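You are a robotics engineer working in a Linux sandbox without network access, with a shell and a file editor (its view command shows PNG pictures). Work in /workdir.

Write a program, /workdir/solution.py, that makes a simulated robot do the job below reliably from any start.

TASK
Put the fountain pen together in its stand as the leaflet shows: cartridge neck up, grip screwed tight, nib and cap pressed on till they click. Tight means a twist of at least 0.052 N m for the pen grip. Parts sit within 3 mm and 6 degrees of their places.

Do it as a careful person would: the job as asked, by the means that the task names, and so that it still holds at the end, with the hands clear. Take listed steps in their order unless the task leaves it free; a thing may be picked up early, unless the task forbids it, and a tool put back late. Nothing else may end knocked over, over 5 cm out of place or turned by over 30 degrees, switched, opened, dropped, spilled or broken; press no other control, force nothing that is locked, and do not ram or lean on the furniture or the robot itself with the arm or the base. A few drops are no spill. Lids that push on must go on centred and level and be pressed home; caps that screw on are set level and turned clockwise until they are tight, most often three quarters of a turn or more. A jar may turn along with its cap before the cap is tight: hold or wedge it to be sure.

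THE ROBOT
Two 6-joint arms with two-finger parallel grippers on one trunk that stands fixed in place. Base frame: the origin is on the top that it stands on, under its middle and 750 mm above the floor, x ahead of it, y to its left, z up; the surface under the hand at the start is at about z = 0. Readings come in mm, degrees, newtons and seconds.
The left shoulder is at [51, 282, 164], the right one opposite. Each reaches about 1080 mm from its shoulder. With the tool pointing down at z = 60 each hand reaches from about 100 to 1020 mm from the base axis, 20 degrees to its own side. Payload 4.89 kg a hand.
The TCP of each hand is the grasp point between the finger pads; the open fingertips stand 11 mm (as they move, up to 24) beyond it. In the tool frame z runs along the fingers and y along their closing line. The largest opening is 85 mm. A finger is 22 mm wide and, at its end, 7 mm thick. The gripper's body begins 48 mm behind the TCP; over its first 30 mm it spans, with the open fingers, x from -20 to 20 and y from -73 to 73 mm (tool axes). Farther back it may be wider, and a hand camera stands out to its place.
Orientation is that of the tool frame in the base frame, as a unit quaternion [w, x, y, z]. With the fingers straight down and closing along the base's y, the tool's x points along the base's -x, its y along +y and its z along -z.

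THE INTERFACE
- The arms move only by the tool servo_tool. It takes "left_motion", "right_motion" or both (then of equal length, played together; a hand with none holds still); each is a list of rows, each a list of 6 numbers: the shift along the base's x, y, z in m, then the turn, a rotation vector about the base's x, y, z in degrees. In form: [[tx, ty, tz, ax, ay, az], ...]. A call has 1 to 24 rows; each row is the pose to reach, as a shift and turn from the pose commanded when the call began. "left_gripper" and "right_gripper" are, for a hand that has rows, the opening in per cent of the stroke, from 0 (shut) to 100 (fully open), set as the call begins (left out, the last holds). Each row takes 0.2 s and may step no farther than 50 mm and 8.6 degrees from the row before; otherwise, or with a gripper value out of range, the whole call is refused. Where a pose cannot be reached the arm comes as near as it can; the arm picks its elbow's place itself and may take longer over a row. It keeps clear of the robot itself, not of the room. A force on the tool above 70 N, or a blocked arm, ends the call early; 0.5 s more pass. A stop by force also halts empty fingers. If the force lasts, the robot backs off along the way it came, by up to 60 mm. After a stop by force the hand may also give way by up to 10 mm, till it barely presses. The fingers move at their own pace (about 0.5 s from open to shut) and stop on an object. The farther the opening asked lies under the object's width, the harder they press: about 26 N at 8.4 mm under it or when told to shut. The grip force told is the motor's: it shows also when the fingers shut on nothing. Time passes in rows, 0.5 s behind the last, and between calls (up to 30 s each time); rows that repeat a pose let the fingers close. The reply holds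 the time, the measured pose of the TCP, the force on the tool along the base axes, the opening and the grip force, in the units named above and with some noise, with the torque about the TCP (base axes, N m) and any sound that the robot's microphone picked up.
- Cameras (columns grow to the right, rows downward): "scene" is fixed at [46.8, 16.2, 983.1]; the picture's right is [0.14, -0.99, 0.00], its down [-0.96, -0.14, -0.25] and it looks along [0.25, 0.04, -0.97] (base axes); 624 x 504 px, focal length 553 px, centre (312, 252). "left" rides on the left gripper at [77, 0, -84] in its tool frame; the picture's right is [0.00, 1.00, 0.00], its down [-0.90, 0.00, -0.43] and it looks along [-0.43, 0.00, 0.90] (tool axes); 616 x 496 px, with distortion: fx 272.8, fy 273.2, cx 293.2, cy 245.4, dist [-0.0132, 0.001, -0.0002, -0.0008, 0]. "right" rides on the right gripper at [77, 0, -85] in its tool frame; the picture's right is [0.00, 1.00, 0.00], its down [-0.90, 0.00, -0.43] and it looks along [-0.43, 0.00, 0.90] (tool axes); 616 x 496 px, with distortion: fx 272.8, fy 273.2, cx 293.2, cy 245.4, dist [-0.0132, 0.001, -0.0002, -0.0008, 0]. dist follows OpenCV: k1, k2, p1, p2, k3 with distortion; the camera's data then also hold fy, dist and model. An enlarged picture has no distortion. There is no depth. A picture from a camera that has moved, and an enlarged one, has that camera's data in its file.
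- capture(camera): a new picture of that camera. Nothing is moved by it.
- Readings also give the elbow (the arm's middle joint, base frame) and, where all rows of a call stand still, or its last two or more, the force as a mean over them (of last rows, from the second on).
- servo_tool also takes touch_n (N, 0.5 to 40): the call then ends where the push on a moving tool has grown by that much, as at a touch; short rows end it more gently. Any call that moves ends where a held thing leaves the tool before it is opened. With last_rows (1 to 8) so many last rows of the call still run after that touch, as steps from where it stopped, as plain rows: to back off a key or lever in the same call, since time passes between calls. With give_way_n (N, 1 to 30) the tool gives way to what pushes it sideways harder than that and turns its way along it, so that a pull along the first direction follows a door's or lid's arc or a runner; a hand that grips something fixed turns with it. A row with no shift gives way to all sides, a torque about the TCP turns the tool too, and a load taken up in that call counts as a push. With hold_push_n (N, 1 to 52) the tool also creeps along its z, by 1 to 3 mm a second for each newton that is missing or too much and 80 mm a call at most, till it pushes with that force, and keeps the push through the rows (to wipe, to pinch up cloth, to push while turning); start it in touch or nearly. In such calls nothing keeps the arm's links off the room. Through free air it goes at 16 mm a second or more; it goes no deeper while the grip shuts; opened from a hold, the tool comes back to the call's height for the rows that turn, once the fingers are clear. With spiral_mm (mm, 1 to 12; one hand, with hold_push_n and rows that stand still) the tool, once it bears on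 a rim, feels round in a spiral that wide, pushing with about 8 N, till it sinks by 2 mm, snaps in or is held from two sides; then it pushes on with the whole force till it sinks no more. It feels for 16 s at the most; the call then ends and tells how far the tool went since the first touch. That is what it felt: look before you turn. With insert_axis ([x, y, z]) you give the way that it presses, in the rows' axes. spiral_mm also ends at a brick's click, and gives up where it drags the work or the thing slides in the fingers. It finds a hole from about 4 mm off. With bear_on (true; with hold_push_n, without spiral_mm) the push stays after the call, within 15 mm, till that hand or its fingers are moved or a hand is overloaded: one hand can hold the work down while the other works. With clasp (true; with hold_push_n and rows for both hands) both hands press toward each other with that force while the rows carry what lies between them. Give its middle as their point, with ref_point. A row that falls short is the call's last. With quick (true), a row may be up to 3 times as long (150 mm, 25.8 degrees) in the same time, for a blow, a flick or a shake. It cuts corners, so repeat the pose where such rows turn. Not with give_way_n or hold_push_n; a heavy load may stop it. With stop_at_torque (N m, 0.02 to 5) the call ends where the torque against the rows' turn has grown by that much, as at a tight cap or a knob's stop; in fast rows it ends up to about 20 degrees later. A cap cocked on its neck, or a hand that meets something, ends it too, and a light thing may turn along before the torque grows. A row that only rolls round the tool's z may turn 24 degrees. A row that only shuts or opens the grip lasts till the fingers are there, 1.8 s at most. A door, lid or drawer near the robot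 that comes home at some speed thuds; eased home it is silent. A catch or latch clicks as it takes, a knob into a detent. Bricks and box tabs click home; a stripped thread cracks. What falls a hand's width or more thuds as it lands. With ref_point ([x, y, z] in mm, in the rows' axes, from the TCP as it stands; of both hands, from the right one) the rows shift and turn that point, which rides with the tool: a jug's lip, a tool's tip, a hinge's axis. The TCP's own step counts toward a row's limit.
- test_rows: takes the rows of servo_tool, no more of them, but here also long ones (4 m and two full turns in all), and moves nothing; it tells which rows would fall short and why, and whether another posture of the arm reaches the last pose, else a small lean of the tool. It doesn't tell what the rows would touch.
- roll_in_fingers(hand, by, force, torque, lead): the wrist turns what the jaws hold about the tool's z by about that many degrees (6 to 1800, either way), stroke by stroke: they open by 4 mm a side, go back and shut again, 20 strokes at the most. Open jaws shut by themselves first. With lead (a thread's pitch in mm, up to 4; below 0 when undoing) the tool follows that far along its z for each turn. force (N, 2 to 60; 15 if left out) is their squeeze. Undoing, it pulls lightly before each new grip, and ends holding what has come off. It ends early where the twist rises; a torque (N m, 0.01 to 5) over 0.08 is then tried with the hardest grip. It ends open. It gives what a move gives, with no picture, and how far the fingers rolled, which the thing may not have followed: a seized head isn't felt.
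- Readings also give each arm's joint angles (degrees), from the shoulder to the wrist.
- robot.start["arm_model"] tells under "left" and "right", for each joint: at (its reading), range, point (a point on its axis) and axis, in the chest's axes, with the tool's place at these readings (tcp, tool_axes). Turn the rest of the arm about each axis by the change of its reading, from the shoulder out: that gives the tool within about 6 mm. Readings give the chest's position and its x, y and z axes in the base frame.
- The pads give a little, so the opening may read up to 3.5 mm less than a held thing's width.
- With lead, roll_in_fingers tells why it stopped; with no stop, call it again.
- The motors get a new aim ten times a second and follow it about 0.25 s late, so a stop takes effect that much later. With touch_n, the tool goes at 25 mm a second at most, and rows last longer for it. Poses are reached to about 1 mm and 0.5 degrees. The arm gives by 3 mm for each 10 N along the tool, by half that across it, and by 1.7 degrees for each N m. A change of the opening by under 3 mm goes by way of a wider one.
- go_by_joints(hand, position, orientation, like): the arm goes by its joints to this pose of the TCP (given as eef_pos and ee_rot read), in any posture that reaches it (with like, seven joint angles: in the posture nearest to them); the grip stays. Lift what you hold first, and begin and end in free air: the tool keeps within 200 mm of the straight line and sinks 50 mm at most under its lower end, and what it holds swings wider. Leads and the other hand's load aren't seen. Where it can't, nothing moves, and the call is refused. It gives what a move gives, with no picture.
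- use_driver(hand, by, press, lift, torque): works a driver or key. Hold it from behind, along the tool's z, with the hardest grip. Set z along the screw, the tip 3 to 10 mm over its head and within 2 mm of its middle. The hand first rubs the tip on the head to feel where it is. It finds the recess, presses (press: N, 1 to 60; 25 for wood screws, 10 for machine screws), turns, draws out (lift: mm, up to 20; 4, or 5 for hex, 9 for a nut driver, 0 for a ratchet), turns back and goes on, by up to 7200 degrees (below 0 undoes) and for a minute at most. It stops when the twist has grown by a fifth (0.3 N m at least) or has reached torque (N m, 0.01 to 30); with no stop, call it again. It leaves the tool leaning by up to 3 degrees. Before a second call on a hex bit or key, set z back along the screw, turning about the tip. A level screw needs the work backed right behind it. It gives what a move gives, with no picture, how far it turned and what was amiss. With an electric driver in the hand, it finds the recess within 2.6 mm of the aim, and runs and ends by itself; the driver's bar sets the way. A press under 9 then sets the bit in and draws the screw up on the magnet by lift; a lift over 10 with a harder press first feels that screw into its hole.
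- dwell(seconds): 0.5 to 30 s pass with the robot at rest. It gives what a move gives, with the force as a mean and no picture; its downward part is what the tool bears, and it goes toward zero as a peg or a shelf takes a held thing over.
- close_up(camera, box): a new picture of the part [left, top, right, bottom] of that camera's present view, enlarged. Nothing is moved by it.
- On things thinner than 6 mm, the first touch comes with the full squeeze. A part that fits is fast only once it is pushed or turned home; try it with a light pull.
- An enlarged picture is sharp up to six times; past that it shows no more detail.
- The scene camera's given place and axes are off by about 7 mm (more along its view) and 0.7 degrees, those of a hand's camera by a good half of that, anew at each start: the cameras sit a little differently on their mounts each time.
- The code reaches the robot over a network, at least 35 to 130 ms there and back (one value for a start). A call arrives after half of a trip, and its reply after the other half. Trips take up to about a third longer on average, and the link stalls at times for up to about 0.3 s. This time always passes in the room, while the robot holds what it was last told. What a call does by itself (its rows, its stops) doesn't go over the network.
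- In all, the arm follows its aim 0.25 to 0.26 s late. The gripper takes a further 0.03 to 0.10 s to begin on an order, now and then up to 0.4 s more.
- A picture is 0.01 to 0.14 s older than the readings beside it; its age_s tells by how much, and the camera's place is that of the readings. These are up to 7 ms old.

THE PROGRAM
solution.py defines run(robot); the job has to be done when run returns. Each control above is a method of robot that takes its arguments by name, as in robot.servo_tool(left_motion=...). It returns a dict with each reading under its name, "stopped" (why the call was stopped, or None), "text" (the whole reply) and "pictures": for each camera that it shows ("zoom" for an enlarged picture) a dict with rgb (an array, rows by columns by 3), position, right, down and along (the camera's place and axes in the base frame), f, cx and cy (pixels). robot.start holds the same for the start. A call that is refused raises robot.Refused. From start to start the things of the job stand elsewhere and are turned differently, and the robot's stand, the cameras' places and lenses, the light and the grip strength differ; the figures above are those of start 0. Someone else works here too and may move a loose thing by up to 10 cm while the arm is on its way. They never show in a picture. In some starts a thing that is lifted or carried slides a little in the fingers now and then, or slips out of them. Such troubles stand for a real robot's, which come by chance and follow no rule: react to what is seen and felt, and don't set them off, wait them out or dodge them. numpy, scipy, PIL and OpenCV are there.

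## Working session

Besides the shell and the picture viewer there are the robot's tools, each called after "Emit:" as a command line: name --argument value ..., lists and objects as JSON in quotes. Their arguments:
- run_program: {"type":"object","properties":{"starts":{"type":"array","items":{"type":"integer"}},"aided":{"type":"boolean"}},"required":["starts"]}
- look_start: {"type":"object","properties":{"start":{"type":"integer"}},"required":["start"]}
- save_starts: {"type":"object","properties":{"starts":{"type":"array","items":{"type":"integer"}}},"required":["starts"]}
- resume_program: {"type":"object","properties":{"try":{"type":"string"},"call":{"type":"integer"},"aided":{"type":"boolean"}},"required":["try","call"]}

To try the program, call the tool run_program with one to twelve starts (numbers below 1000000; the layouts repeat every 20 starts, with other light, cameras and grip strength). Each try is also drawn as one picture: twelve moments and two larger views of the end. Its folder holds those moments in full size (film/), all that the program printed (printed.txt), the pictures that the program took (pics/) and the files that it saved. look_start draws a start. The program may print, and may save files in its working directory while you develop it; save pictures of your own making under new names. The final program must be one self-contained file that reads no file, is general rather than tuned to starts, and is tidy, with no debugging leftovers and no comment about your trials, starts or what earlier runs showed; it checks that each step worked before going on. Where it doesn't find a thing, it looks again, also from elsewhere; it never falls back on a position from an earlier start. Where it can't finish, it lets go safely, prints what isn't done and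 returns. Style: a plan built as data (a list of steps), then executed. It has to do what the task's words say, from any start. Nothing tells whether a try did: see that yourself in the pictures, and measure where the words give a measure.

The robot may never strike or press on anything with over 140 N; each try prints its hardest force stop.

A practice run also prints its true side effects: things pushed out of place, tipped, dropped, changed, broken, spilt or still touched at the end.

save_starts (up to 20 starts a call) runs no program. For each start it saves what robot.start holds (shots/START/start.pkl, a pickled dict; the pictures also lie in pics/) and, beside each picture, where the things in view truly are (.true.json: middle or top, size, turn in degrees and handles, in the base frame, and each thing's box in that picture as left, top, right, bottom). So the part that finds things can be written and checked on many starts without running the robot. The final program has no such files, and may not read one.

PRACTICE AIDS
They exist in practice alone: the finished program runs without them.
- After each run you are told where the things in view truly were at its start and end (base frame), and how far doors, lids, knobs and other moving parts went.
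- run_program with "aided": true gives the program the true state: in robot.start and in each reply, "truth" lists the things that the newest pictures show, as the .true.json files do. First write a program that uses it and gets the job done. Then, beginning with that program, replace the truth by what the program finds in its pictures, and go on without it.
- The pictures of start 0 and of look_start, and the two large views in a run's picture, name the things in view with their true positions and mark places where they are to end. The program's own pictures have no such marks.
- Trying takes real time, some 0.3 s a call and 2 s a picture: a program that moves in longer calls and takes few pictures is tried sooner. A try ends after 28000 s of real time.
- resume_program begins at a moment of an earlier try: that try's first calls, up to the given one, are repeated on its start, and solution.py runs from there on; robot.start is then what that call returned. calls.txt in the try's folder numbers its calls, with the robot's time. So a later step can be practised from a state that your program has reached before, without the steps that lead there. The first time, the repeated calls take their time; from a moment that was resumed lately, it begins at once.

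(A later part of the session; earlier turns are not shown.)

```bash
cd /workdir; cat src/30_fit.py src/40_things.py
```

```text
# ---------------------------------------------------------------- fitting known shapes to edges

@dataclass(frozen=True, eq=False)
class Shape:
    """A round or hexagonal body on its own z axis, foot at z = 0."""
    profile: tuple          # (height, radius) from foot to top; for a hexagon, half the width over flats
    rims: tuple = ()        # (height, radius) of edges that run round it
    bores: tuple = ()       # (height, radius) of round openings
    flanks: tuple = ()      # height ranges whose outline stands out
    lines: tuple = ()       # straight edges, as pairs of points
    hexagon: bool = False

    @property
    def length(self):
        return self.profile[-1][0]

    def radius_at(self, height):
        return np.interp(height, *zip(*self.profile))

    def contains(self, points, skin=0.25):
        if self.hexagon:
            radius = np.abs(points @ heading(np.array([0.0, 60.0, 120.0])).T).max(-1)
        else:
            radius = np.hypot(points[..., 0], points[..., 1])
        z = points[..., 2]
        return (z > skin) & (z < self.length - skin) & (radius < self.radius_at(z) - skin)

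    def contour(self, eye):
        """Points and directions of the edges seen from `eye`, all in the shape's own frame."""
        points, directions, lines = [], [], list(self.lines)
        corners = heading(30.0 + 60 * np.arange(7)) / np.cos(np.pi / 6)
        for height, radius in self.bores + (() if self.hexagon else self.rims):
            angles = np.linspace(0, 360, int(14 + 4 * radius), endpoint=False)
            points.append(radius * heading(angles) + height * UP)
            directions.append(heading(angles + 90))
        if self.hexagon:
            lines += [(r * a + h * UP, r * b + h * UP) for h, r in self.rims for a, b in zip(corners, corners[1:])]
        for low, high in self.flanks:
            r0, r1 = self.radius_at(low), self.radius_at(high)
            if self.hexagon:
                sides = corners[:6]
            else:
                cosine = (r0 + (r1 - r0) / (high - low) * (eye[2] - low)) / max(np.hypot(*eye[:2]), 1e-6)
                spread = np.degrees(np.arccos(cosine)) if abs(cosine) < 0.9 else None
                sides = [] if spread is None else heading(bearing(eye) + np.array([spread, -spread]))
            lines += [(r0 * side + low * UP, r1 * side + high * UP) for side in sides]
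        for start, end in np.array(lines, float):
            count = int(np.clip(np.linalg.norm(end - start) / 1.5, 6, 20))
            points.append(start + np.linspace(0.1, 0.9, count)[:, None] * (end - start))
            directions.append(np.tile(unit(end - start), (count, 1)))
        points, directions = np.vstack(points), np.vstack(directions)
        seen = ~hidden_by(self.contains, points, eye)
        return points[seen], directions[seen]


def hidden_by(contains, points, eye):
    """Whether the way from each point to the eye leads through a body."""
    steps = np.r_[0:10:0.5, 10:90:1.5, 90:330:3]
    return contains(points[:, None] + steps[:, None] * unit(eye - points)[:, None]).any(1)


@dataclass
class Fit:
    values: np.ndarray
    support: float          # the share of the contour that lies on edges in the pictures
    origin: np.ndarray
    axes: np.ndarray


EDGE = 0.012                # the least step in log colour per pixel that counts as an edge
BATCH = 1000                # how many poses are tried at once


def edge_field(view, blur):
    """The picture's colour gradients as a structure tensor (xx, xy, yy)."""
    if blur not in view.fields:
        rgb = view.rgb.astype(np.float32)
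        level = np.log(cv2.GaussianBlur(rgb, (0, 0), blur) + 0.2 * float(np.median(rgb)) + 2)
        channels = level @ np.array([[0.33, 1.1, -0.9], [0.34, 0, 1.8], [0.33, -1.1, -0.9]], np.float32)
        gy, gx = (g * (0.5 + blur) / 1.7 for g in np.gradient(channels, axis=(0, 1)))
        view.fields[blur] = np.dstack([(gx * gx).sum(2), (gx * gy).sum(2), (gy * gy).sum(2)])
    return view.fields[blur]


def sample(image, pixels):
    """An image's values at pixel places (an array with two leading dimensions); 0 outside it."""
    pixels = pixels.astype(np.float32)
    return np.concatenate([cv2.remap(image, part[..., 0], part[..., 1], cv2.INTER_LINEAR)
                           for part in np.array_split(pixels, 1 + len(pixels) // 30000)])


def edge_strength(view, blur, pixels, normals):
    """How much more the colour changes across the contour than along it."""
    xx, xy, yy = np.moveaxis(sample(edge_field(view, blur), pixels), -1, 0)
    nx, ny = normals[..., 0], normals[..., 1]
    across = xx * nx * nx + 2 * xy * nx * ny + yy * ny * ny
    return np.sqrt(np.maximum(across - 2 * (xx + yy - across), 0))


def visible_contour(view, shape, origin, axes, covers):
    """The contour's points in the shape's frame, with their pixels and normals in the picture."""
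    local, directions = shape.contour((view.eye - origin) @ axes)
    points = origin + local @ axes.T
    pixels = view.project(points)
    along = view.project(points + 0.2 * directions @ axes.T) - pixels
    keep = view.shows(pixels, 6) & (np.linalg.norm(along, axis=1) > 0.02 * view.pixels_per_mm(origin))
    for cover in [*view.covers, *covers]:
        keep &= ~hidden_by(cover, points, view.eye)
    return local[keep], pixels[keep], unit(along[keep]) @ np.array([[0.0, 1], [-1, 0]])


def search(views, shape, placement, ranges, covers=(), blur=2.2):
    """Tries all values in these ranges, the last of which turns the shape so much that its contour
    changes.  Gives those at which the contour lies best on edges."""
    best, top = np.array([np.median(values) for values in ranges]), 0.0
    for spin in ranges[-1]:
        candidates = grid(*ranges[:-1], [spin])
        scores = np.zeros(len(candidates))
        for view in views:
            local, _, normals = visible_contour(view, shape, *placement(np.median(candidates, axis=0)), covers)
            for first in range(0, len(candidates) if len(local) >= 12 else 0, BATCH):
                origins, axes = placement(candidates[first:first + BATCH])
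                pixels = view.project(origins[:, None] + local @ axes.transpose(0, 2, 1))
                strength = edge_strength(view, blur, pixels, normals)
                scores[first:first + BATCH] += (strength / (strength + 2 * EDGE)).mean(1)
        if scores.max() > top:
            best, top = candidates[np.argmax(scores)], scores.max()
    return best


def refine(views, shape, placement, start, spread, covers=(), reaches=(6, 3, 2), calibrate=False):
    """Moves the shape until its contour lies on the nearest edges.  `placement` turns values into an
    origin and axes; `spread` is how far each value may be expected to move.  With `calibrate` the
    views' camera mount is fitted as well."""
    mount, count = views[0].mount, len(start)
    prior, spread = np.array(start, float), np.array(spread, float)
    if calibrate:
        prior, spread = np.r_[prior, mount.error], np.r_[spread, 4, 4, 4, 0.5, 0.5, 0.5]
    values, support = prior, 0.0
    for reach in reaches:
        found, total = [], 0
        for view in views:
            local, pixels, normals = visible_contour(view, shape, *placement(values[:count]), covers)
            if len(local) < 8:
                continue
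            offsets = np.arange(-reach - 1, reach + 1.1, 0.25)
            strength = edge_strength(view, 1.2, pixels[:, None] + offsets[:, None] * normals[:, None], normals[:, None])
            best = np.argmax(strength * np.exp(-0.5 * (offsets / reach) ** 2) * peaks(strength), axis=1)
            good = (best > 0) & (strength[np.arange(len(best)), best] > EDGE)
            found.append((view, local[good], (pixels + offsets[best, None] * normals)[good], normals[good]))
            total += len(local)

        def misses(trial):
            origin, axes = placement(trial[:count])
            return np.concatenate([np.zeros(0)] + [
                np.sum((v.project(origin + p @ axes.T, trial[count:] if calibrate else None) - at) * n, 1)
                for v, p, at, n in found])

        if len(misses(values)) < 10:
            return Fit(values[:count], 0.0, *placement(values[:count]))
        for _ in range(3):
            weights = 1 / np.sqrt(1 + (misses(values) / (0.35 * reach)) ** 2)
            values = least_squares(lambda trial: np.r_[weights * misses(trial), 2 * (trial - prior) / spread],
                                   values, x_scale=spread, method="lm", max_nfev=40).x
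        if calibrate:
            mount.error = values[count:]
        tolerance = max(1.6, 0.2 * views[0].pixels_per_mm(placement(values[:count])[0]))
        support = float(np.sum(abs(misses(values)) < tolerance)) / total
    return Fit(values[:count], support, *placement(values[:count]))


def peaks(profiles):
    """Marks the local maxima along each row."""
    marks = np.zeros(profiles.shape, bool)
    marks[:, 1:-1] = (profiles[:, 1:-1] >= profiles[:, :-2]) & (profiles[:, 1:-1] > profiles[:, 2:])
    return marks


def grid(*ranges):
    return np.stack(np.meshgrid(*ranges, indexing="ij"), axis=-1).reshape(-1, len(ranges))


def around(middle, reach, step):
    return middle + step * np.arange(-round(reach / step), round(reach / step) + 1)


def standing(z):
    """The placement of an upright thing with its foot at height z, from (x, y, yaw)."""
    def placement(values):
        x, y, yaw = np.moveaxis(np.asarray(values, float), -1, 0)
        up = np.broadcast_to(UP, heading(yaw).shape)
        return np.stack([x, y, z + 0 * x], axis=-1), np.stack([heading(yaw), heading(yaw + 90), up], axis=-1)
    return placement


def lying(middle, length, slope):
    """The placement of a thing that lies with its middle near this point, from a shift along and
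    across it and its yaw.  Its x is turned up."""
    def placement(values):
        along, across, yaw = np.moveaxis(np.asarray(values, float), -1, 0)
        ahead, aside = heading(yaw), heading(yaw - 90)
        axis = np.cos(np.radians(slope)) * ahead + np.sin(np.radians(slope)) * UP
        origin = middle + along[..., None] * ahead + across[..., None] * aside - length / 2 * axis
        return origin, np.stack([np.cross(aside, axis), aside, axis], axis=-1)
    return placement


def is_upright(axes):
    return axes[2, 2] > 0.9


def near(origin, axes, pivot, across):
    """The placement of a thing near this pose, from a shift and a lean about the point `pivot` up
    its axis, and a turn about that axis.  Their y runs along `across`, their z along the axis."""
    x = unit(np.cross(across, axes[:, 2]))
    frame = np.column_stack([x, np.cross(axes[:, 2], x), axes[:, 2]])

    def placement(values):
        turned = turn(values[..., 3:5] @ frame[:, :2].T) @ axes @ turn(values[..., 5:] * UP)
        return origin + values[..., :3] @ frame.T + pivot * (axes[:, 2] - turned[..., 2]), turned
    return placement


def body(contains, origin, axes):
    """A cover: a function that tells which points of the room lie in a body at this pose."""
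    return lambda points: contains((points - origin) @ axes)


def below(z):
    return lambda points: points[..., 2] < z

# ---------------------------------------------------------------- the things of the job

STAND_TOP, RACK_TOP, RACK_LENGTH, RACK_WIDTH, PEG_TOP = 30.0, 20.0, 230.0, 60.0, 34.0
LEAFLET_WIDTH, LEAFLET_DEPTH, LEAFLET_TOP, LEAFLET_LEAN = 420.0, 193.0, 265.0, 27.0
LEAFLET_STANDS = ((-154, 196), (-53, 166), (48, 166), (150, 164), (-159, 23), (-56, 23), (47, 33), (149, 63))


def outline(*corners):
    return tuple(zip(corners, corners[1:] + corners[:1]))


STAND = Shape(((0, 41.85), (29.5, 41.85)), rims=((29.5, 41.85),), hexagon=True)
RACK = Shape(((0, 0), (RACK_TOP, 0)), lines=outline(*[
    (u * RACK_LENGTH / 2, v * RACK_WIDTH / 2, RACK_TOP) for u, v in ((1, 1), (-1, 1), (-1, -1), (1, -1))]))


@dataclass(frozen=True, eq=False)
class Part:
    name: str
    shape: Shape
    radius: float       # of the room it takes
    width: float        # between the pads
    hold: float         # the TCP's height over its foot when it is held
    slot: float         # its place along the rack
    rack_z: float       # its foot's height in the rack,
    entry_z: float      # where it enters the stand or pen,
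    seat_z: float       # and in the finished pen


BARREL = Part(
    "barrel", radius=8.7, width=15.0, hold=57.0, slot=-90, rack_z=5, entry_z=30, seat_z=5,
    shape=Shape(((0, 6.6), (1.6, 7.45), (66, 7.45)), rims=((0, 6.6), (1.6, 7.45), (65.7, 7.4)), bores=((66, 5.5),),
                flanks=((1.6, 66),), hexagon=True))
CARTRIDGE = Part(
    "cartridge", radius=3.6, width=7.2, hold=76.0, slot=45, rack_z=5, entry_z=71, seat_z=9,
    shape=Shape(((0, 3.55), (64, 3.55), (68, 2.2), (72, 2.2)), rims=((0, 3.55), (64, 3.55), (72, 2.2)),
                flanks=((0, 64), (68, 72))))
GRIP = Part(
    "grip", radius=7.5, width=12.0, hold=42.0, slot=-45, rack_z=13, entry_z=81, seat_z=64,
    shape=Shape(((0, 4.8), (6.7, 4.8), (6.8, 7.4), (11, 7.4), (11.1, 5.7), (28, 5.7), (30, 5.9), (37, 5.9)),
                rims=((8, 7.4), (10.6, 7.4), (37, 5.9)), bores=((37, 3.3),), flanks=((7, 11), (12, 37))))
BLADE_RIBS = (((2.95, -1.0, 21.5), (3.6, -0.75, 29.3), (0.15, -0.95, 40)),
              ((1.3, -2.55, 21.5), (1.8, -3.1, 29.3), (0.15, -1.05, 40)))
NIB = Part(
    "nib", radius=4.5, width=9.1, hold=37.5, slot=90, rack_z=8, entry_z=101, seat_z=89,
    shape=Shape(((0, 2.55), (11.9, 2.55), (12, 4.45), (20.4, 4.45), (20.5, 2.3), (30, 2.3), (35, 0.5), (40, 0.1)),
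                rims=((0, 2.55), (12.1, 4.45), (20.4, 4.45)), flanks=((0, 11.9), (12, 20.4)),
                lines=tuple(np.multiply(rib[k:k + 2], (side, 1, 1))
                            for rib in BLADE_RIBS for k in (0, 1) for side in (1, -1))))
CAP = Part(
    "cap", radius=10.6, width=17.3, hold=60.0, slot=0, rack_z=20, entry_z=101, seat_z=75,
    shape=Shape(((0, 8.55), (58.8, 8.55), (61, 6.95)), flanks=((0, 58.8),),
                rims=((0, 8.55), (2, 8.6), (5.1, 8.6), (58.8, 8.55), (61, 6.95)),
                lines=tuple(((x, -10.0, 20), (x, -10.0, 56)) for x in (-2.1, 2.1))))
PARTS = (BARREL, CARTRIDGE, GRIP, NIB, CAP)


def leaflet_points(values, across, slant):
    """Places on the leaflet's leaning board, for leaflets at (x, y, yaw)."""
    origin, axes = standing(0)(values)
    lean = np.radians(LEAFLET_LEAN)
    local = np.column_stack([across, slant * np.sin(lean) - LEAFLET_DEPTH / 2, slant * np.cos(lean)])
    return origin[..., None, :] + np.einsum("...ij,kj->...ki", axes, local)
```

```bash
cd /workdir; cat src/45_survey.py src/50_robot.py src/60_bench.py
```

```text
# ---------------------------------------------------------------- finding things on the table

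CELL = 3.0
TABLE_X, TABLE_Y = np.arange(-60, 520, CELL), np.arange(-480, 480, CELL)
TABLE = grid(TABLE_X, TABLE_Y, [0.0]).reshape(len(TABLE_X), len(TABLE_Y), 3)
SEEN, GREEN, ORANGE, DARK = range(4)


class Overview:
    """A wide picture as maps of how green, orange and dark it is against the table.
    `balls` (x, y, z, radius) mark where the robot itself is in the picture."""

    def __init__(self, view, balls):
        self.view, seen = view, np.ones(view.rgb.shape[:2], np.uint8)
        place, axes = view.camera()
        for ball in balls[(balls[:, :3] - place) @ axes[:, 2] > balls[:, 3] + 5]:
            rim = ball[:3] + (ball[3] + 3) * heading(np.arange(0, 360, 30.0)) @ facing(ball[:3] - place).T
            self.fill(seen, rim)
        level = np.log(cv2.GaussianBlur(view.rgb.astype(np.float32), (0, 0), 0.8) + 6)
        pixels = view.project(TABLE[50:130:3, 80:240:3])
        red, green, blue = np.moveaxis(level - np.median(
            sample(level, pixels)[sample(seen, pixels) > 0] if sample(seen, pixels).any() else level[0], axis=0), -1, 0)
        light = (red + green + blue) / 3
        size = int(38 * view.f / place[2]) | 1
        around_it = cv2.morphologyEx(light, cv2.MORPH_CLOSE, cv2.getStructuringElement(cv2.MORPH_ELLIPSE, (size, size)))
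        greenness, orangeness = green - (red + blue) / 2, red - blue
        darkness = around_it - light - orangeness - 4 * np.maximum(greenness, 0)
        self.maps = np.dstack([np.ones_like(light), np.clip(greenness, -0.04, 0.2), np.clip(orangeness, -0.1, 0.45),
                               np.clip(darkness, 0, 2)]) * seen[..., None]

    def fill(self, image, points):
        pixels = np.clip(self.view.project(points), -3000, 3000).astype(np.int32)
        cv2.fillConvexPoly(image, cv2.convexHull(pixels), (0,) * 4)

    def without(self, bodies):
        """A copy that is blind to these convex bodies, each given by points round it."""
        other = copy.copy(self)
        other.maps = self.maps.copy()
        for body in bodies:
            self.fill(other.maps, body)
        return other

    def at(self, points):
        return sample(self.maps, self.view.project(points))


def facing(direction):
    """Axes whose z runs along this direction."""
    z = unit(direction)
    x = unit(np.cross(z, heading(0.0) if abs(z[2]) > 0.7 else UP))
    return np.column_stack([x, np.cross(z, x), z])


def contrast(overviews, channel, z, inside, outside):
    """For each cell of the table: how much stronger a tint is under one mask than under another."""
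    maps = sum(overview.at(TABLE + z * UP) for overview in overviews)
    means = [cv2.filter2D(maps[..., channel], -1, mask, borderType=cv2.BORDER_CONSTANT)
             / np.maximum(cv2.filter2D(maps[..., SEEN], -1, mask, borderType=cv2.BORDER_CONSTANT), 0.8 * mask.sum())
             for mask in (inside.astype(np.float32), outside.astype(np.float32))]
    return means[0] - means[1]


def best_cell(scores):
    index = np.unravel_index(np.argmax(scores), scores.shape)
    return TABLE[index][:2], float(scores[index])


def best_view(overviews, x, y):
    """The picture that shows most of this place, from most nearly above."""
    patch = grid(around(x, 45, 15), around(y, 45, 15), [RACK_TOP])[None]
    return max(overviews, key=lambda o: 1000 * o.at(patch)[..., SEEN].mean() - level_distance(o.view.eye, (x, y))).view


def find_leaflet(overviews):
    """The leaflet's (x, y, yaw), from the green stands printed on it."""
    marks = np.array(LEAFLET_STANDS, float)
    offsets = np.array([(-24, 0), (0, 0), (24, 0), (0, -8), (-51, 0), (51, 0), (-30, 72), (30, 72)], float)
    across, slant = (marks[:, None] + offsets).reshape(-1, 2).T
    weights = np.tile([1, 1, 1, 1, -1, -1, -1, -1], len(marks))

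    def best(candidates):
        points = leaflet_points(candidates, across, slant)
        scores = sum(overview.at(points)[..., GREEN] @ weights for overview in overviews)
        return candidates[np.argmax(scores)], scores.max()

    (x, y, yaw), _ = best(grid(np.arange(250, 700, 14.0), np.arange(-400, 450, 18.0), np.arange(-122, -57, 8.0)))
    values, score = best(grid(around(x, 15, 3), around(y, 20, 4), around(yaw, 8, 2)))
    return values if score > 0.5 else None


def find_stand(overviews):
    distance = np.linalg.norm(grid(around(0, 66, CELL), around(0, 66, CELL)), axis=1).reshape(45, 45)
    (x, y), score = best_cell(contrast(overviews, GREEN, STAND_TOP, (distance > 12) & (distance < 41),
                                       (distance > 52) & (distance < 66)))
    if score < 0.05:
        return None
    view = best_view(overviews, x, y)
    rough = search([view], STAND, standing(0), (around(x, 9, 1.5), around(y, 9, 1.5), around(0, 30, 3)))
    return refine([view], STAND, standing(0), rough, (5, 5, 8), reaches=(4, 2)).values


def find_rack(overviews, last_yaw=None):
    offsets = grid(around(0, 135, CELL), around(0, 135, CELL), [0.0]).reshape(91, 91, 3)
    found = []
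    for yaw in np.arange(-180, 0, 6.0):
        outside = np.maximum(abs(offsets @ heading(yaw)) - RACK_LENGTH / 2, abs(offsets @ heading(yaw + 90)) - RACK_WIDTH / 2)
        found.append((*best_cell(contrast(overviews, ORANGE, RACK_TOP, outside < 0, (outside > 3) & (outside < 16))), yaw))
    (x, y), score, yaw = max(found, key=lambda item: item[1])
    if score < 0.1:
        return None
    view = best_view(overviews, x, y)
    rough = search([view], RACK, standing(0), (around(x, 9, 1.5), around(y, 9, 1.5), around(yaw, 5, 1)))
    x, y, yaw = refine([view], RACK, standing(0), rough, (5, 5, 3), reaches=(4, 2)).values
    if last_yaw is None:
        ends = np.array([[[x, y, z] + BARREL.slot * heading(way) for z in range(35, 70, 5)] for way in (yaw, yaw + 180)])
        last_yaw = yaw + 180 * np.argmin(sum(overview.at(ends)[..., ORANGE].sum(1) for overview in overviews))
    return np.array([x, y, last_yaw + wrap(yaw - last_yaw, 180)])


def find_spots(overviews, heights, count):
    """The places that are darkest at these heights in all the pictures that show them."""
    seen, dark = np.moveaxis(np.array([
        sum(overview.at(TABLE + z * UP)[..., [SEEN, DARK]] for z in heights) / len(heights)
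        for overview in overviews]), -1, 0)
    each = dark / np.maximum(seen, 0.5)
    scores = np.sqrt(each.sum(0) / np.maximum((seen > 0.4).sum(0), 1.6) * np.where(seen > 0.4, each, 1).min(0))
    scores, spots = cv2.GaussianBlur(scores.astype(np.float32), (0, 0), 0.8), []
    while len(spots) < count and scores.max() > 0.16:
        spots.append(np.r_[best_cell(scores)[0], 0])
        scores[np.linalg.norm(TABLE - spots[-1], axis=-1) < 25] = 0
    return spots



# ---------------------------------------------------------------- moving, feeling, looking

class Link:
    """The robot's controls, with the newest readings and whether a click has been heard."""

    def __init__(self, robot):
        self.robot, self.readings, self.clicked = robot, dict(robot.start), False

    def call(self, control, **arguments):
        try:
            reply = getattr(self.robot, control)(**arguments)
        except self.robot.Refused as refusal:
            raise Trouble(f"{control} was refused: {refusal}") from refusal
        self.readings.update({name: value for name, value in reply.items() if name != "pictures"})
        self.clicked |= any(line.startswith("heard") and ("snap" in line or "click" in line)
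                            for line in reply["text"].splitlines())
        return reply

    def picture(self, camera, window):
        return self.call("close_up", camera=camera, box=[float(edge) for edge in window])["pictures"]["zoom"]


@dataclass
class Hold:
    """A part in the fingers: its foot and axes in the tool frame."""
    part: Part
    foot: np.ndarray
    axes: np.ndarray

    @classmethod
    def of(cls, part, pose, tcp, tool):
        return cls(part, (pose[0] - tcp) @ tool, tool.T @ pose[1])

    @property
    def width(self):
        """What lies between the pads: the part's width, or its length if it is held by its ends."""
        return self.part.shape.length if abs(self.axes[1, 2]) > 0.7 else self.part.width

    def balls(self):
        part = self.part
        ends = [self.foot + height * self.axes[:, 2] for height in (part.radius, part.shape.length - part.radius)]
        return beads(*ends, part.radius)

    def pose(self, tcp, axes):
        return tcp + axes @ self.foot, axes @ self.axes

    def tool_for(self, origin, axes):
        """The tool's pose(s) with the part at this pose or these poses."""
        tool = axes @ self.axes.T
        return origin - tool @ self.foot, tool


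class Arm:
    """One arm with its gripper and hand camera."""

    def __init__(self, link, hand):
        self.link, self.hand, self.mount, self.hold = link, hand, Mount(), None
        self.gripped = 0.0  # the opening when the fingers shut on the held part
        self.misses = []    # poses that it has fallen short of
        lens = link.robot.start["pictures"][hand]
        self.f, self.centre, self.size = lens["f"], np.array([lens["cx"], lens["cy"]]), np.array(lens["rgb"].shape[1::-1])

    def reading(self, name):
        return np.array(self.link.readings[f"{self.hand}_{name}"], float)

    @property
    def tcp(self):
        return self.reading("eef_pos")

    @property
    def axes(self):
        w, x, y, z = self.reading("ee_rot")
        return Rotation.from_quat([x, y, z, w]).as_matrix()

    @property
    def pose(self):
        return self.tcp, self.axes

    @property
    def opening(self):
        return float(self.reading("gripper_width"))

    @property
    def foot(self):
        """The place of the held part's foot."""
        return self.hold.pose(*self.pose)[0]

    @property
    def wrist_roll(self):
        return float(roll_of(self.hand, *self.pose))

    def rows_to(self, places, axes):
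        tcp, now = self.pose
        return [[*map(float, (place - tcp) / 1000), *map(float, turn_between(now, r))] for place, r in zip(places, axes)]

    def play(self, rows, opening=None, **options):
        """Runs rows; tells why they were stopped, if they were."""
        if opening is not None:
            options[f"{self.hand}_gripper"] = float(np.clip(opening / 0.85, 0, 100))
        stopped = self.link.call("servo_tool", **{f"{self.hand}_motion": rows}, **options)["stopped"]
        if self.hold and (self.opening < self.gripped - 3.2 or "left the" in (stopped or "")):
            name, self.hold = self.hold.part.name, None
            raise Trouble(f"the {name} has slipped out of the fingers")
        return stopped

    def fell_short(self, tcp, axes):
        self.misses.append((tcp, axes))
        return NoWay(f"the {self.hand} arm cannot get to {np.round(tcp)}")

    def follow(self, way, step=40.0, opening=None):
        """Goes through these poses on straight ways."""
        legs = [sweep(self.hand, a, b, step) for a, b in zip([self.pose] + way, way)]
        places, axes = (np.concatenate([leg[k][1:] for leg in legs]) for k in (0, 1))
        for first in range(0, len(places), 21):
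            rows = self.rows_to(places[first:first + 21], axes[first:first + 21])
            if self.play(rows + rows[-1:], opening) or np.linalg.norm(self.tcp - places[first + len(rows) - 1]) > 8:
                raise self.fell_short(*way[-1])

    def shift(self, by, step=40.0, **options):
        """Moves by a vector without turning; tells why it was stopped, if it was."""
        count = int(np.clip(np.ceil(np.linalg.norm(by) / step), 1, 24))
        return self.play([[*map(float, np.asarray(by) * (i + 1) / count / 1000), 0.0, 0.0, 0.0]
                          for i in range(count)], **options)

    def settle(self, tcp, tolerance=0.45):
        """Nudges the TCP until it reads as at this place; the joints stick, so each stop scatters."""
        for attempt in range(8):
            error = tcp - self.tcp
            if np.hypot(*error[:2]) < tolerance + 0.04 * attempt and abs(error[2]) < 0.9:
                return
            self.shift(error * (0.8 if attempt == 0 else 0.5))
        if np.linalg.norm(tcp - self.tcp) > 2:
            raise self.fell_short(tcp, self.axes)

    def roll(self, by, step, **options):
        """Turns about the tool's z, clockwise from above; tells why it was stopped, if it was."""
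        count = int(np.ceil(abs(by) / step))
        return self.play([[0.0, 0.0, 0.0, *map(float, self.axes[:, 2] * by * (i + 1) / count)]
                          for i in range(count)], **options)

    def twist(self, count):
        """The mean of some readings of the torque that works against a clockwise turn."""
        readings = []
        for _ in range(count):
            self.link.call("dwell", seconds=0.5)
            readings.append(-self.reading("wrist_torque") @ self.axes[:, 2])
        return float(np.mean(readings))

    def set_opening(self, opening):
        self.play([[0.0] * 6] * 3, opening)

    def look(self, point=None, radius=None):
        """A picture of what lies within `radius` of `point`, or of the camera's whole field."""
        window = [0, 0, *self.size]
        if point is not None:
            tcp, axes = self.pose
            local = (point - tcp - axes @ CAMERA_PLACE) @ axes @ CAMERA_AXES - self.mount.error[:3]
            depth = max(local[2], 20.0)
            half = self.size / self.size[1] * np.clip(self.f * radius / depth, self.size[1] / 12, self.size[1] / 2)
            middle = np.clip(self.centre + self.f * local[:2] / depth, half, self.size - half)
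            window = [*(middle - half), *(middle + half)]
        opening = self.opening
        return View(self.link.picture(self.hand, window), self.mount, self.pose,
                    [body(lambda points: in_gripper(points, opening), *self.pose)])

    def balls(self):
        """The arm, the hand and what it holds as balls in the base frame."""
        tcp, axes = self.pose
        hand = np.vstack([hand_balls(self.opening)] + ([self.hold.balls()] if self.hold else []))
        return np.vstack([np.column_stack([tcp + hand[:, :3] @ axes.T, hand[:, 3]])]
                         + [beads(*link) for link in arm_links(self.hand, tcp, axes[:, 2])[1]])

# ---------------------------------------------------------------- what is known of the table

def box(origin, axes, length, width, height):
    """The corners of a box that stands on this origin."""
    return origin + grid([-length / 2, length / 2], [-width / 2, width / 2], [0, height]) @ axes.T


class Bench:
    """Where things were last seen.  Leaflet, stand and rack are (x, y, yaw); parts are (foot, axes)."""

    def __init__(self):
        self.leaflet = self.stand = self.rack = None
        self.racked = [part for part in PARTS if part is not GRIP]
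        self.loose = {}     # parts on the table
        self.in_pen = {}    # parts that have been put in, with their turn against the stand and height over their seat
        self.stale = True   # whether something has been missed where it was
        self.lost_near = None   # where a part went missing

    def pose_of(self, part):
        if part in self.in_pen:
            spin, height = self.in_pen[part]
            return standing(part.seat_z + height)(self.stand + [0, 0, spin])
        return self.slot_of(part) if part in self.racked and self.rack is not None else self.loose.get(part)

    def slot_of(self, part):
        origin, axes = standing(part.rack_z)(self.rack)
        return origin + part.slot * axes[:, 0], axes

    def placed(self, without=None):
        return [(part, *self.pose_of(part)) for part in PARTS if part is not without and self.pose_of(part) is not None]

    def note(self, part, pose):
        """Takes in where a part has just been seen."""
        if part in self.racked:
            self.rack[:2] += (pose[0] - self.slot_of(part)[0])[:2]
        elif part in self.loose:
            self.loose[part] = pose

    def forget(self, part):
        self.loose.pop(part, None)
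        self.in_pen.pop(part, None)
        self.racked = [other for other in self.racked if other is not part]

    def mouth(self):
        """The height of the top of the stand or of the pen in it."""
        return max([STAND_TOP] + [part.seat_z + part.shape.length for part in self.in_pen])

    def highest(self):
        """The height of the tallest thing that the hand has to pass over."""
        unseen = GRIP.shape.length if self.lost_near is None else STAND_TOP + CARTRIDGE.shape.length
        return max([unseen] + [origin[2] + part.shape.length * axes[2, 2] for part, origin, axes in self.placed()])

    def rack_block(self):
        return block(self.rack * [1, 1, 0], self.rack[2], RACK_LENGTH + 2, RACK_WIDTH + 2, RACK_TOP)

    def stand_block(self):
        return hexagon(self.stand * [1, 1, 0], self.stand[2], STAND.radius_at(0) + 1, STAND_TOP)

    def ground(self, points):
        """The height of the table, the rack or the stand at these places."""
        points = points * [1, 1, 0] + UP
        return np.maximum(RACK_TOP * (self.rack_block()(points) < 0), STAND_TOP * (self.stand_block()(points) < 0))

    def levels(self, place, reach):
        """The heights of the ground within reach of a place."""
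        return np.unique(self.ground(place + grid(around(0, reach, reach / 3), around(0, reach, reach / 3), [0])))

    def obstacles(self, without=()):
        if self.leaflet is None:
            return [block(np.array([500.0, 0, 0]), -90, 1400, 800, LEAFLET_TOP + 10)]
        found = [block(self.leaflet * [1, 1, 0], self.leaflet[2], LEAFLET_WIDTH + 24, LEAFLET_DEPTH + 20,
                       LEAFLET_TOP + 10, LEAFLET_LEAN)]
        if self.rack is not None:
            found += [self.rack_block(), cylinder(self.rack * [1, 1, 0], UP, PEG_TOP, 5)]
        if self.stand is not None:
            found.append(self.stand_block())
        return found + [cylinder(origin, axes[:, 2], part.shape.length, part.radius)
                        for part, origin, axes in self.placed() if part not in without]

    def covers(self, without=None):
        """The bodies that may hide a part, the stand or the rack from a camera."""
        found = [below(-0.3)] + [body(part.shape.contains, origin, axes) for part, origin, axes in self.placed(without)]
        if without in self.racked:
            found.append(below(RACK_TOP - 0.3))
        return found + [below(STAND_TOP - 0.3)] * (without in self.in_pen)

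    def leaflet_hull(self):
        board = leaflet_points(self.leaflet, np.array([-1, 1, 1, -1]) * (LEAFLET_WIDTH / 2 + 10), np.array([-8, -8, 305, 305]))
        return np.vstack([board, board * [1, 1, 0]])

    def holder_hulls(self):
        """Points round the stand and round the rack."""
        ring = self.stand * [1, 1, 0] + 52 * heading(np.arange(0, 360, 30.0))
        return [np.vstack([ring, ring + STAND_TOP * UP]),
                box(*standing(0)(self.rack), RACK_LENGTH + 8, RACK_WIDTH + 8, RACK_TOP)]

    def part_hulls(self):
        return [box(origin, axes, 2 * part.radius + 6, 2 * part.radius + 6, part.shape.length + 3)
                for part, origin, axes in self.placed()]
```

```bash
cd /workdir; cat src/70_moving.py src/75_looking.py
```

```text
# ---------------------------------------------------------------- getting about

ROOM = 2.0          # the least gap that the hand keeps from things
SPREAD = 16.0       # how much wider than a part the fingers open,
TIGHT_SPREAD = 9.0  # and where there is little room


class Mover:
    """Moves one arm at a time over the table, with the other one out of its way."""

    def __init__(self, robot):
        self.link, self.bench = Link(robot), Bench()
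        self.arms = {hand: Arm(self.link, hand) for hand in HANDS}
        self.arm, self.parked = self.arms["left"], set()

    def gaps(self, hand, tcp, axes, opening, without=(), hold=None):
        """The clearance of poses of one arm; if it is not the one in use, once that one is parked."""
        other = self.arms[HANDS[1 - HANDS.index(hand)]]
        place, tool = swung_out(other.hand, *PARKING[-1]) if other is self.arm else other.pose
        obstacles = [capsule(*link) for link in arm_links(other.hand, place, tool[:, 2])[1]]
        obstacles += [capsule(place, place - 100 * tool[:, 2], 110), *self.bench.obstacles(without)]
        return clearance(hand, tcp, axes, opening, obstacles, hold and hold.balls())

    def room(self, hand, tcp, axes, opening, without=(), hold=None):
        """The clearance of poses to choose from; none near a pose that the arm has fallen short of."""
        gaps = self.gaps(hand, tcp, axes, opening, without, hold)
        for place, tool in self.arms[hand].misses:
            gaps[(np.linalg.norm(tcp - place, axis=1) < 25) & (axes[..., 0] @ tool[:, 0] > 0.8)] = -99
        return gaps

    def travel(self, pose, opening=None):
        arm = self.arm
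        width = max(arm.opening, opening or 0)
        way = find_route(arm.hand, arm.pose, pose,
                         lambda tcp, axes: self.gaps(arm.hand, tcp, axes, width, hold=arm.hold))
        if way is None:
            raise arm.fell_short(*pose)
        arm.follow(way[1:], step=25.0 if arm.hold else 40.0, opening=opening)

    def lowest(self, tcp, axes):
        """The height of the lowest point of the hand, and of what it holds, at this pose."""
        balls = np.vstack([hand_balls(0)] + ([self.arm.hold.balls()] if self.arm.hold else []))
        return float(np.min(tcp[2] + balls[:, :3] @ axes[2] - balls[:, 3]))

    def over(self, tcp, axes):
        """This pose, lifted until the hand and what it holds are over all the parts."""
        return tcp + max(self.bench.highest() + 15 - self.lowest(tcp, axes), 0) * UP, axes

    def rise(self):
        """Lifts the hand straight up, slowly at first, until it is over all the parts."""
        arm = self.arm
        top, axes = self.over(*arm.pose)
        if top[2] - arm.tcp[2] > 35:
            arm.follow([(arm.tcp + 30 * UP, axes)], step=8.0)
            arm.follow([(top, axes)], step=25.0)
        elif top[2] - arm.tcp[2] > 1:
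            arm.follow([(top, axes)], step=8.0)

    def switch_to(self, hand):
        """Parks the arm in use at its side and brings this one over the table."""
        arm = self.arm
        if arm.hand != hand and arm.hand not in self.parked:
            self.rise()
            swing = SIDE[arm.hand] * bearing(arm_plane(arm.hand, arm.tcp, arm.axes[:, 2])[0])
            way = [swung_out(arm.hand, *stop) for stop in PARKING if stop[0] > min(swing, 60) - 15]
            self.travel(way[0])
            arm.follow(way[1:])
            self.parked.add(arm.hand)
        self.arm = self.arms[hand]
        if hand in self.parked:
            self.parked.remove(hand)
            self.arm.follow([swung_out(hand, *stop) for stop in PARKING[-2::-1]])

    def clear_the_view(self):
        for arm in self.arms.values():
            if arm.hand not in self.parked:
                arm.follow([(np.r_[arm.tcp[:2], HIGH], arm.axes)])
        self.switch_to("right")

    def hover_near(self, place, yaw=None, height=0):
        """Goes to where the camera looks down on this place, if it can toward `yaw`;
        tells whether there is room for that."""
        arm, yaws = self.arm, np.arange(-180, 180, 15.0)
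        axes = np.array([pointing_down(way) for way in yaws])
        turns = abs(wrap(yaws - (bearing(-arm.axes[:, 0]) if yaw is None else yaw)))
        for ahead, extra in itertools.product((20, 60, -40), (5, 65)):
            tcp = np.r_[place[:2], self.over(np.zeros(3), axes[0])[0][2] + height + extra] + ahead * heading(yaws)
            gaps = self.room(arm.hand, tcp, axes, max(arm.opening, 30), hold=arm.hold)
            if gaps.max() > 12:
                best = np.argmax(np.where(gaps > 12, np.minimum(gaps, 18) - turns / 15, -99))
                self.travel((tcp[best], axes[best]), opening=None if arm.hold else 30)
                return True
        return False


# ---------------------------------------------------------------- looking

SURE = 0.55         # the support from which a fit counts as the thing itself
SURVEYS = (((300, 170, 380, -25), (300, 140, 330, 25.5), (300, -140, 330, 25.5)),   # x, y, z and lean of the tool
           ((300, 0, 420, -25), (230, 0, 360, 25.5), (330, 0, 400, 12)))


def spins(shape, reach, step=4):
    """The turns about its axis at which a shape is tried."""
    return around(0, reach if shape.lines else min(reach, 30 * shape.hexagon), step)


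def bore_is_on_top(view, fit, shape):
    """Above 0 if the end of a lying tube that faces the camera is its top and hollow, or its foot and shut."""
    axis, half = fit.axes[:, 2], shape.length / 2
    side = np.sign((view.eye - fit.origin) @ axis - half)
    points = fit.origin + (1 + side) * half * axis + np.outer([-6.8, 0, 6.8], unit(np.cross(axis, UP)))
    light = cv2.GaussianBlur(view.rgb.mean(2).astype(np.float32), (0, 0), 1)
    left, middle, right = np.log(sample(light, view.project(points)[None])[0] + 6)
    return side * ((left + right) / 2 - middle - 0.17)


class Looker(Mover):
    """Keeps what is known of the table up to date with the hand cameras."""

    def use(self, hand):
        self.switch_to(hand)
        if not self.arm.mount.calibrated:
            self.calibrate()

    def overview(self, point=None, radius=None):
        balls = [arm.balls() for arm in self.arms.values()] + [beads(*part) for part in TRUNK]
        return Overview(self.arm.look(point, radius), np.vstack(balls))

    def lost(self):
        """The parts whose place is not known."""
        hold = self.arm.hold
        return [part for part in PARTS if self.bench.pose_of(part) is None and not (hold and hold.part is part)]

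    def survey(self):
        """Finds the leaflet, the stand, the rack and the lost parts, from more places if need be."""
        bench, overviews, missing = self.bench, [], "leaflet"
        self.rise()
        for stops in SURVEYS:
            for x, y, z, lean in stops:
                with contextlib.suppress(NoWay):
                    self.travel((np.array([x, y, z + 40.0 * bool(self.arm.hold)]), turn([0, lean, 0]) @ pointing_down(0)))
                    overviews.append(self.overview())
            leaflet = find_leaflet(overviews) if overviews else None
            if leaflet is None:
                continue
            bench.leaflet = leaflet
            table = [overview.without([bench.leaflet_hull()]) for overview in overviews]
            stand, rack = find_stand(table), find_rack(table, None if bench.rack is None else bench.rack[2])
            if stand is None or rack is None:
                missing = "stand" if stand is None else "rack"
                continue
            if bench.stand is not None:
                stand[2] = bench.stand[2] + wrap(stand[2] - bench.stand[2], 60)
            bench.stand, bench.rack = stand, rack
            if not self.arm.mount.calibrated:
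                self.calibrate()
                bench.rack = rack if (again := find_rack(table, rack[2])) is None else again
            for part in self.lost():
                if not (self.find_in_rack(part) or self.find_in_pen(part) or self.find_loose(part, table)):
                    missing = part.name
                    break
            else:
                bench.stale, bench.lost_near = False, None
                return
        raise Trouble(f"the {missing} is not to be seen")

    def likely_spots(self, part, overviews):
        """The places where a loose part may be: first those round where one went missing."""
        bench, closer = self.bench, []
        if bench.lost_near is not None:
            for _ in range(3):
                if self.hover_near(bench.lost_near, bearing(-self.arm.axes[:, 0]) + 120, height=90):
                    closer.append(self.overview(bench.lost_near, 130).without([bench.leaflet_hull(), *bench.part_hulls()]))
        if closer:
            x, y, _ = bench.lost_near
            yield search([overview.view for overview in closer], part.shape, lambda at: standing(bench.ground(at))(at),
                         (around(x, 100, 1), around(y, 100, 1), [0]), blur=1.5)
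            yield from find_spots(closer, [bench.ground(TABLE)[..., None] + z for z in (3, 6, 10)], 8)
        table = [overview.without(bench.holder_hulls() + bench.part_hulls()) for overview in overviews]
        yield from find_spots(table, (6, 14, 22, 30), 6)

    def find_loose(self, part, overviews):
        """Looks closely at the likely spots for a part that stands, lies or leans there."""
        bench, shape = self.bench, part.shape
        for spot in self.likely_spots(part, overviews):
            _dbg("spot", part.name, spot)
            beside = [bearing(origin - spot) for _, origin, _ in bench.placed() if level_distance(origin, spot) < 50]
            if not self.hover_near(spot, *beside[:1]):
                continue
            view = self.arm.look(spot + (bench.ground(spot) + 15) * UP, shape.length + 8)
            fits = [self.fit_standing(view, part, *standing(z)(spot), 14) for z in bench.levels(spot, 12)]
            for fit in fits:
                fit.support *= min(abs(bench.levels(fit.origin, 3) - fit.origin[2])) < 2
            fit = max(fits, key=lambda fit: fit.support)
            _dbg("standing", np.round(fit.origin), round(fit.support, 2))
            if fit.support < 0.7:
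                levels = bench.levels(spot, 36)
                rests = [(z + part.width / 2, 0) for z in levels]
                rests += [(part.width / 2 + 0.19 * shape.length, slope) for slope in (-22, 22) if len(levels) > 1]
                fits = [self.fit_lying(view, part, spot + z * UP, slope) for z, slope in rests]
                fits.sort(key=lambda fit: -fit.support)
                _dbg("lying", [round(f.support, 2) for f in fits])
                if fits[0].support > max(fit.support, 0.4):
                    fit = self.look_at_ends(view, part, fits[:3])
            if fit.support > SURE:
                bench.loose[part] = fit.origin, fit.axes
                return True
        return False

    def fit_lying(self, view, part, spot, slope):
        """Finds a part that lies through this spot, with its middle at the spot's height."""
        shape, covers, placement = part.shape, self.covers(part), lying(spot, part.shape.length, slope)
        _, across, yaw = search([view], shape, placement, (
            around(0, shape.length / 2, 2), around(0, 9, 1.3), around(0, 180, 4)), covers, 1.2 * view.pixels_per_mm(spot))
        placement = lying(spot + across * heading(yaw - 90), shape.length, slope)
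        origin, axes = placement(search([view], shape, placement, (
            around(0, shape.length / 2, 0.7), around(0, 2, 0.5), np.r_[around(yaw, 3, 1), around(yaw + 180, 3, 1)]), covers))
        placement = near(origin, axes, shape.length / 2, axes[:, 1])
        rough = search([view], shape, placement, (
            [0], around(0, 0.6, 0.3), around(0, 1, 0.5), [0], [0], spins(shape, 180, 10)), covers)
        return refine([view], shape, placement, rough, (0.3, 2, 2, 3, 1, 3), covers)

    def look_at_ends(self, view, part, fits):
        """Looks at a lying part from both ends, to tell its height and which end is its top."""
        shape, covers, views, half = part.shape, self.covers(part), [view], part.shape.length / 2
        axis = fits[0].axes[:, 2]
        middle = fits[0].origin + half * axis
        for outward in (axis, -axis):
            if self.hover_near(middle + (half + 40) * outward, bearing(-outward)):
                views.append(self.arm.look(middle, half + 20))

        def refitted(fit, flip):
            axes = fit.axes @ turn([flip, 0, 0])
            origin = fit.origin + half * (fit.axes[:, 2] - axes[:, 2])
            placement = near(origin, axes, half, np.cross(axes[:, 2], UP))
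            fit = refine(views, shape, placement, np.zeros(6), (5, 3, 3, 3, 8, 5), covers, (16, 8, 4, 3, 2))
            fit.support = np.mean([refine([one], shape, placement, fit.values, np.ones(6), covers, (4, 2)).support
                                   for one in views])
            return fit

        better = [refitted(fit, flip) for fit in fits for flip in (0, 180)]
        _dbg("ends", len(views), [(round(f.support, 2), np.round(f.origin).tolist(), np.round(f.axes[:, 2], 2).tolist()) for f in better])
        fit = max(better, key=lambda fit: fit.support)
        _dbg("bore", [round(bore_is_on_top(one, fit, shape), 2) for one in views[1:]])
        if part is BARREL and sum(bore_is_on_top(one, fit, shape) for one in views[1:]) < 0:
            return refitted(fit, 180)
        return fit

    def find_in_pen(self, part):
        bench = self.bench
        if len(bench.in_pen) == PARTS.index(part):
            bench.in_pen[part] = 0.0, 0.0
            if self.hover_near(bench.stand) and self.height_in_pen(part) is not None:
                return True
            bench.forget(part)
        return False

    def find_in_rack(self, part):
        bench = self.bench
        bench.racked.append(part)
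        if self.hover_near(bench.slot_of(part)[0]) and self.see(part, 6):
            return True
        bench.forget(part)
        return False

    def calibrate(self):
        """Looks at the stand from several sides and heights, and fits the camera's mount to its outline."""
        arm, bench, views = self.arm, self.bench, []
        rolls = np.arange(-160, 161, 10.0)
        for share, ahead, rise in ((0.5, 0, 60), (0.0, 45, 0), (0.25, 40, 110), (0.75, 20, 0), (1.0, 45, 110)):
            centre = np.tile(np.r_[bench.stand[:2], bench.highest() + 45 + rise], (len(rolls), 1))
            axes = tool_axes(arm.hand, centre, np.tile(-UP, (len(rolls), 1)), rolls)
            tcp = centre - ahead * axes[..., 0]
            free = np.flatnonzero(self.room(arm.hand, tcp, axes, 30) > 15)
            if len(free):
                choice = free[round(share * (len(free) - 1))]
                with contextlib.suppress(NoWay):
                    self.travel((tcp[choice], axes[choice]), opening=30)
                    views.append(arm.look(np.r_[bench.stand[:2], STAND_TOP], 62))
        if len(views) < 3:
            raise Trouble(f"the {arm.hand} camera cannot be brought over the stand")
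        arm.mount.error = np.zeros(6)
        arm.mount.offset = np.mean([v.given_place - v.pose[0] - v.pose[1] @ CAMERA_PLACE for v in views], axis=0)
        fit = refine(views, STAND, standing(0), bench.stand, (8, 8, 5), bench.covers(),
                     reaches=(40, 20, 10, 5, 3, 2), calibrate=True)
        if fit.support < 0.85:
            arm.mount.error = np.zeros(6)
            raise Missed("the stand's outline is not where it was seen before")
        bench.stand, arm.mount.calibrated = fit.values, True

    def covers(self, part=None):
        """The bodies that may hide this part, or the stand, from the camera."""
        hold = self.arm.hold
        held = [body(hold.part.shape.contains, *hold.pose(*self.arm.pose))] if hold and hold.part is not part else []
        return self.bench.covers(part) + held

    def see_stand(self):
        """Checks from where the hand is that the stand has not been moved, and takes its exact place."""
        bench, view = self.bench, self.arm.look(np.r_[self.bench.stand[:2], STAND_TOP], 62)
        fit = refine([view], STAND, standing(0), bench.stand, (4, 4, 4), self.covers(), reaches=(16, 8, 3, 2))
        if fit.support < 0.8:
            x, y, yaw = bench.stand
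            rough = search([view], STAND, standing(0), (around(x, 5, 0.5), around(y, 5, 0.5), around(yaw, 30, 2)), self.covers())
            fit = max(fit, refine([view], STAND, standing(0), rough, (4, 4, 4), self.covers()), key=lambda f: f.support)
        if fit.support < SURE:
            raise Missed("the stand is not where it was")
        bench.stand = fit.values

    def fit_standing(self, view, part, origin, axes, reach):
        """Finds a part within reach of this pose, at the same height; it may lean a little in a hole."""
        shape, covers = part.shape, self.covers(part)
        placement = near(origin, axes, shape.length, view.given_axes[:, 0])
        places = around(0, reach, 2.4 / view.pixels_per_mm(origin))
        rough = search([view], shape, placement, (places, places, [0], [0], [0], spins(shape, 20, 20)), covers)
        rough = search([view], shape, placement, (
            around(rough[0], 0.6, 0.3), around(rough[1], 0.6, 0.3), [0], around(0, 3, 1) if origin[2] > 1 else [0],
            [0], spins(shape, 28 if part in self.bench.racked else 180)), covers)
        return refine([view], shape, placement, rough, (2, 2, 0.01, 0.5, 0.2, 5), covers)

    def see(self, part, reach):
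        """The pose of a standing part, if it is within reach of where it was."""
        origin, axes = self.bench.pose_of(part)
        view = self.arm.look(origin + 0.6 * part.shape.length * UP, 32 + reach)
        fit = self.fit_standing(view, part, origin, axes, reach)
        _dbg("see", part.name, np.round(fit.values, 1), round(fit.support, 2))
        return (fit.origin, fit.axes) if fit.support > SURE else None

    def see_mouth(self, part):
        """The middle of the opening that this part goes into or over."""
        self.see_stand()
        if part is BARREL:
            return self.bench.stand[:2]
        base = GRIP if part in (NIB, CAP) else BARREL
        if (pose := self.see(base, 3)) is None:
            raise Missed(f"the {base.name} is not to be seen in the stand")
        return (pose[0] + base.shape.length * pose[1][:, 2])[:2]

    def height_in_pen(self, part):
        """How far over its seat a part stands on the stand's axis, or None if it is not seen there."""
        self.see_stand()
        bench, shape, covers = self.bench, part.shape, self.covers(part)
        spin = bench.in_pen[part][0]
        origin, axes = standing(part.seat_z)(bench.stand + [0, 0, spin])
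        view = self.arm.look(origin + 0.7 * shape.length * UP, 36)
        placement = near(origin, axes, 0, view.given_axes[:, 0])
        rough = search([view], shape, placement, (
            [0], around(0, 1.5, 0.25), np.arange(-4, 12, 0.3), [0], [0], spins(shape, 28)), covers)
        fit = refine([view], shape, placement, rough, (0.1, 1, 2, 0.5, 0.2, 5), covers)
        _dbg("height", part.name, np.round(fit.values, 1), round(fit.support, 2))
        if fit.support < SURE or fit.values[2] < -2.4:
            return None
        bench.in_pen[part] = spin, fit.values[2]
        return fit.values[2]

    def see_hold(self, carried):
        """Measures how the part sits in the fingers.  They may have turned it as they shut;
        once it has been carried, it may also have slid or tipped in them.  Tells whether it is
        still held well."""
        arm, part = self.arm, self.arm.hold.part
        shape, covers, (origin, axes) = part.shape, self.covers(part), arm.hold.pose(*arm.pose)
        view = arm.look(origin + 0.55 * shape.length * axes[:, 2], 16 + 0.2 * shape.length)
        placement = near(origin, axes, (arm.tcp + 14 * arm.axes[:, 2] - origin) @ axes[:, 2], arm.axes[:, 1])
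        rough = search([view], shape, placement, (
            [0], around(0, 1, 0.25), np.arange(-30, 10, 0.4), [0], around(0, 8, 0.5), [0]) if carried else (
            around(0, 1.5, 0.25), around(0, 1.5, 0.25), [0], [0], [0], [0]), covers)
        rough = search([view], shape, placement, (
            *(around(x, 0.2, 0.2) for x in rough[:2]), *([x] for x in rough[2:5]), spins(shape, 44)), covers)
        slid = abs(rough[2]) > 1.4
        same, changed = (
            refine([view], shape, placement, start, (1, 1, slide, 0.7, 1 if carried else 0.1, 4), covers, (12, 6, 3, 2))
            for start, slide in ((np.zeros(6), 0.02), (rough * [1, 1, slid, 1, 1, 1], 2 if slid else 0.02)))
        _dbg("hold", part.name, np.round(same.values, 1), round(same.support, 2), np.round(changed.values, 1), round(changed.support, 2))
        fit = changed if changed.support > same.support + 0.03 else same
        arm.hold = Hold.of(part, (fit.origin, fit.axes), *arm.pose)
        return abs(fit.values[2]) < 7 and abs(fit.values[4]) < 5
```

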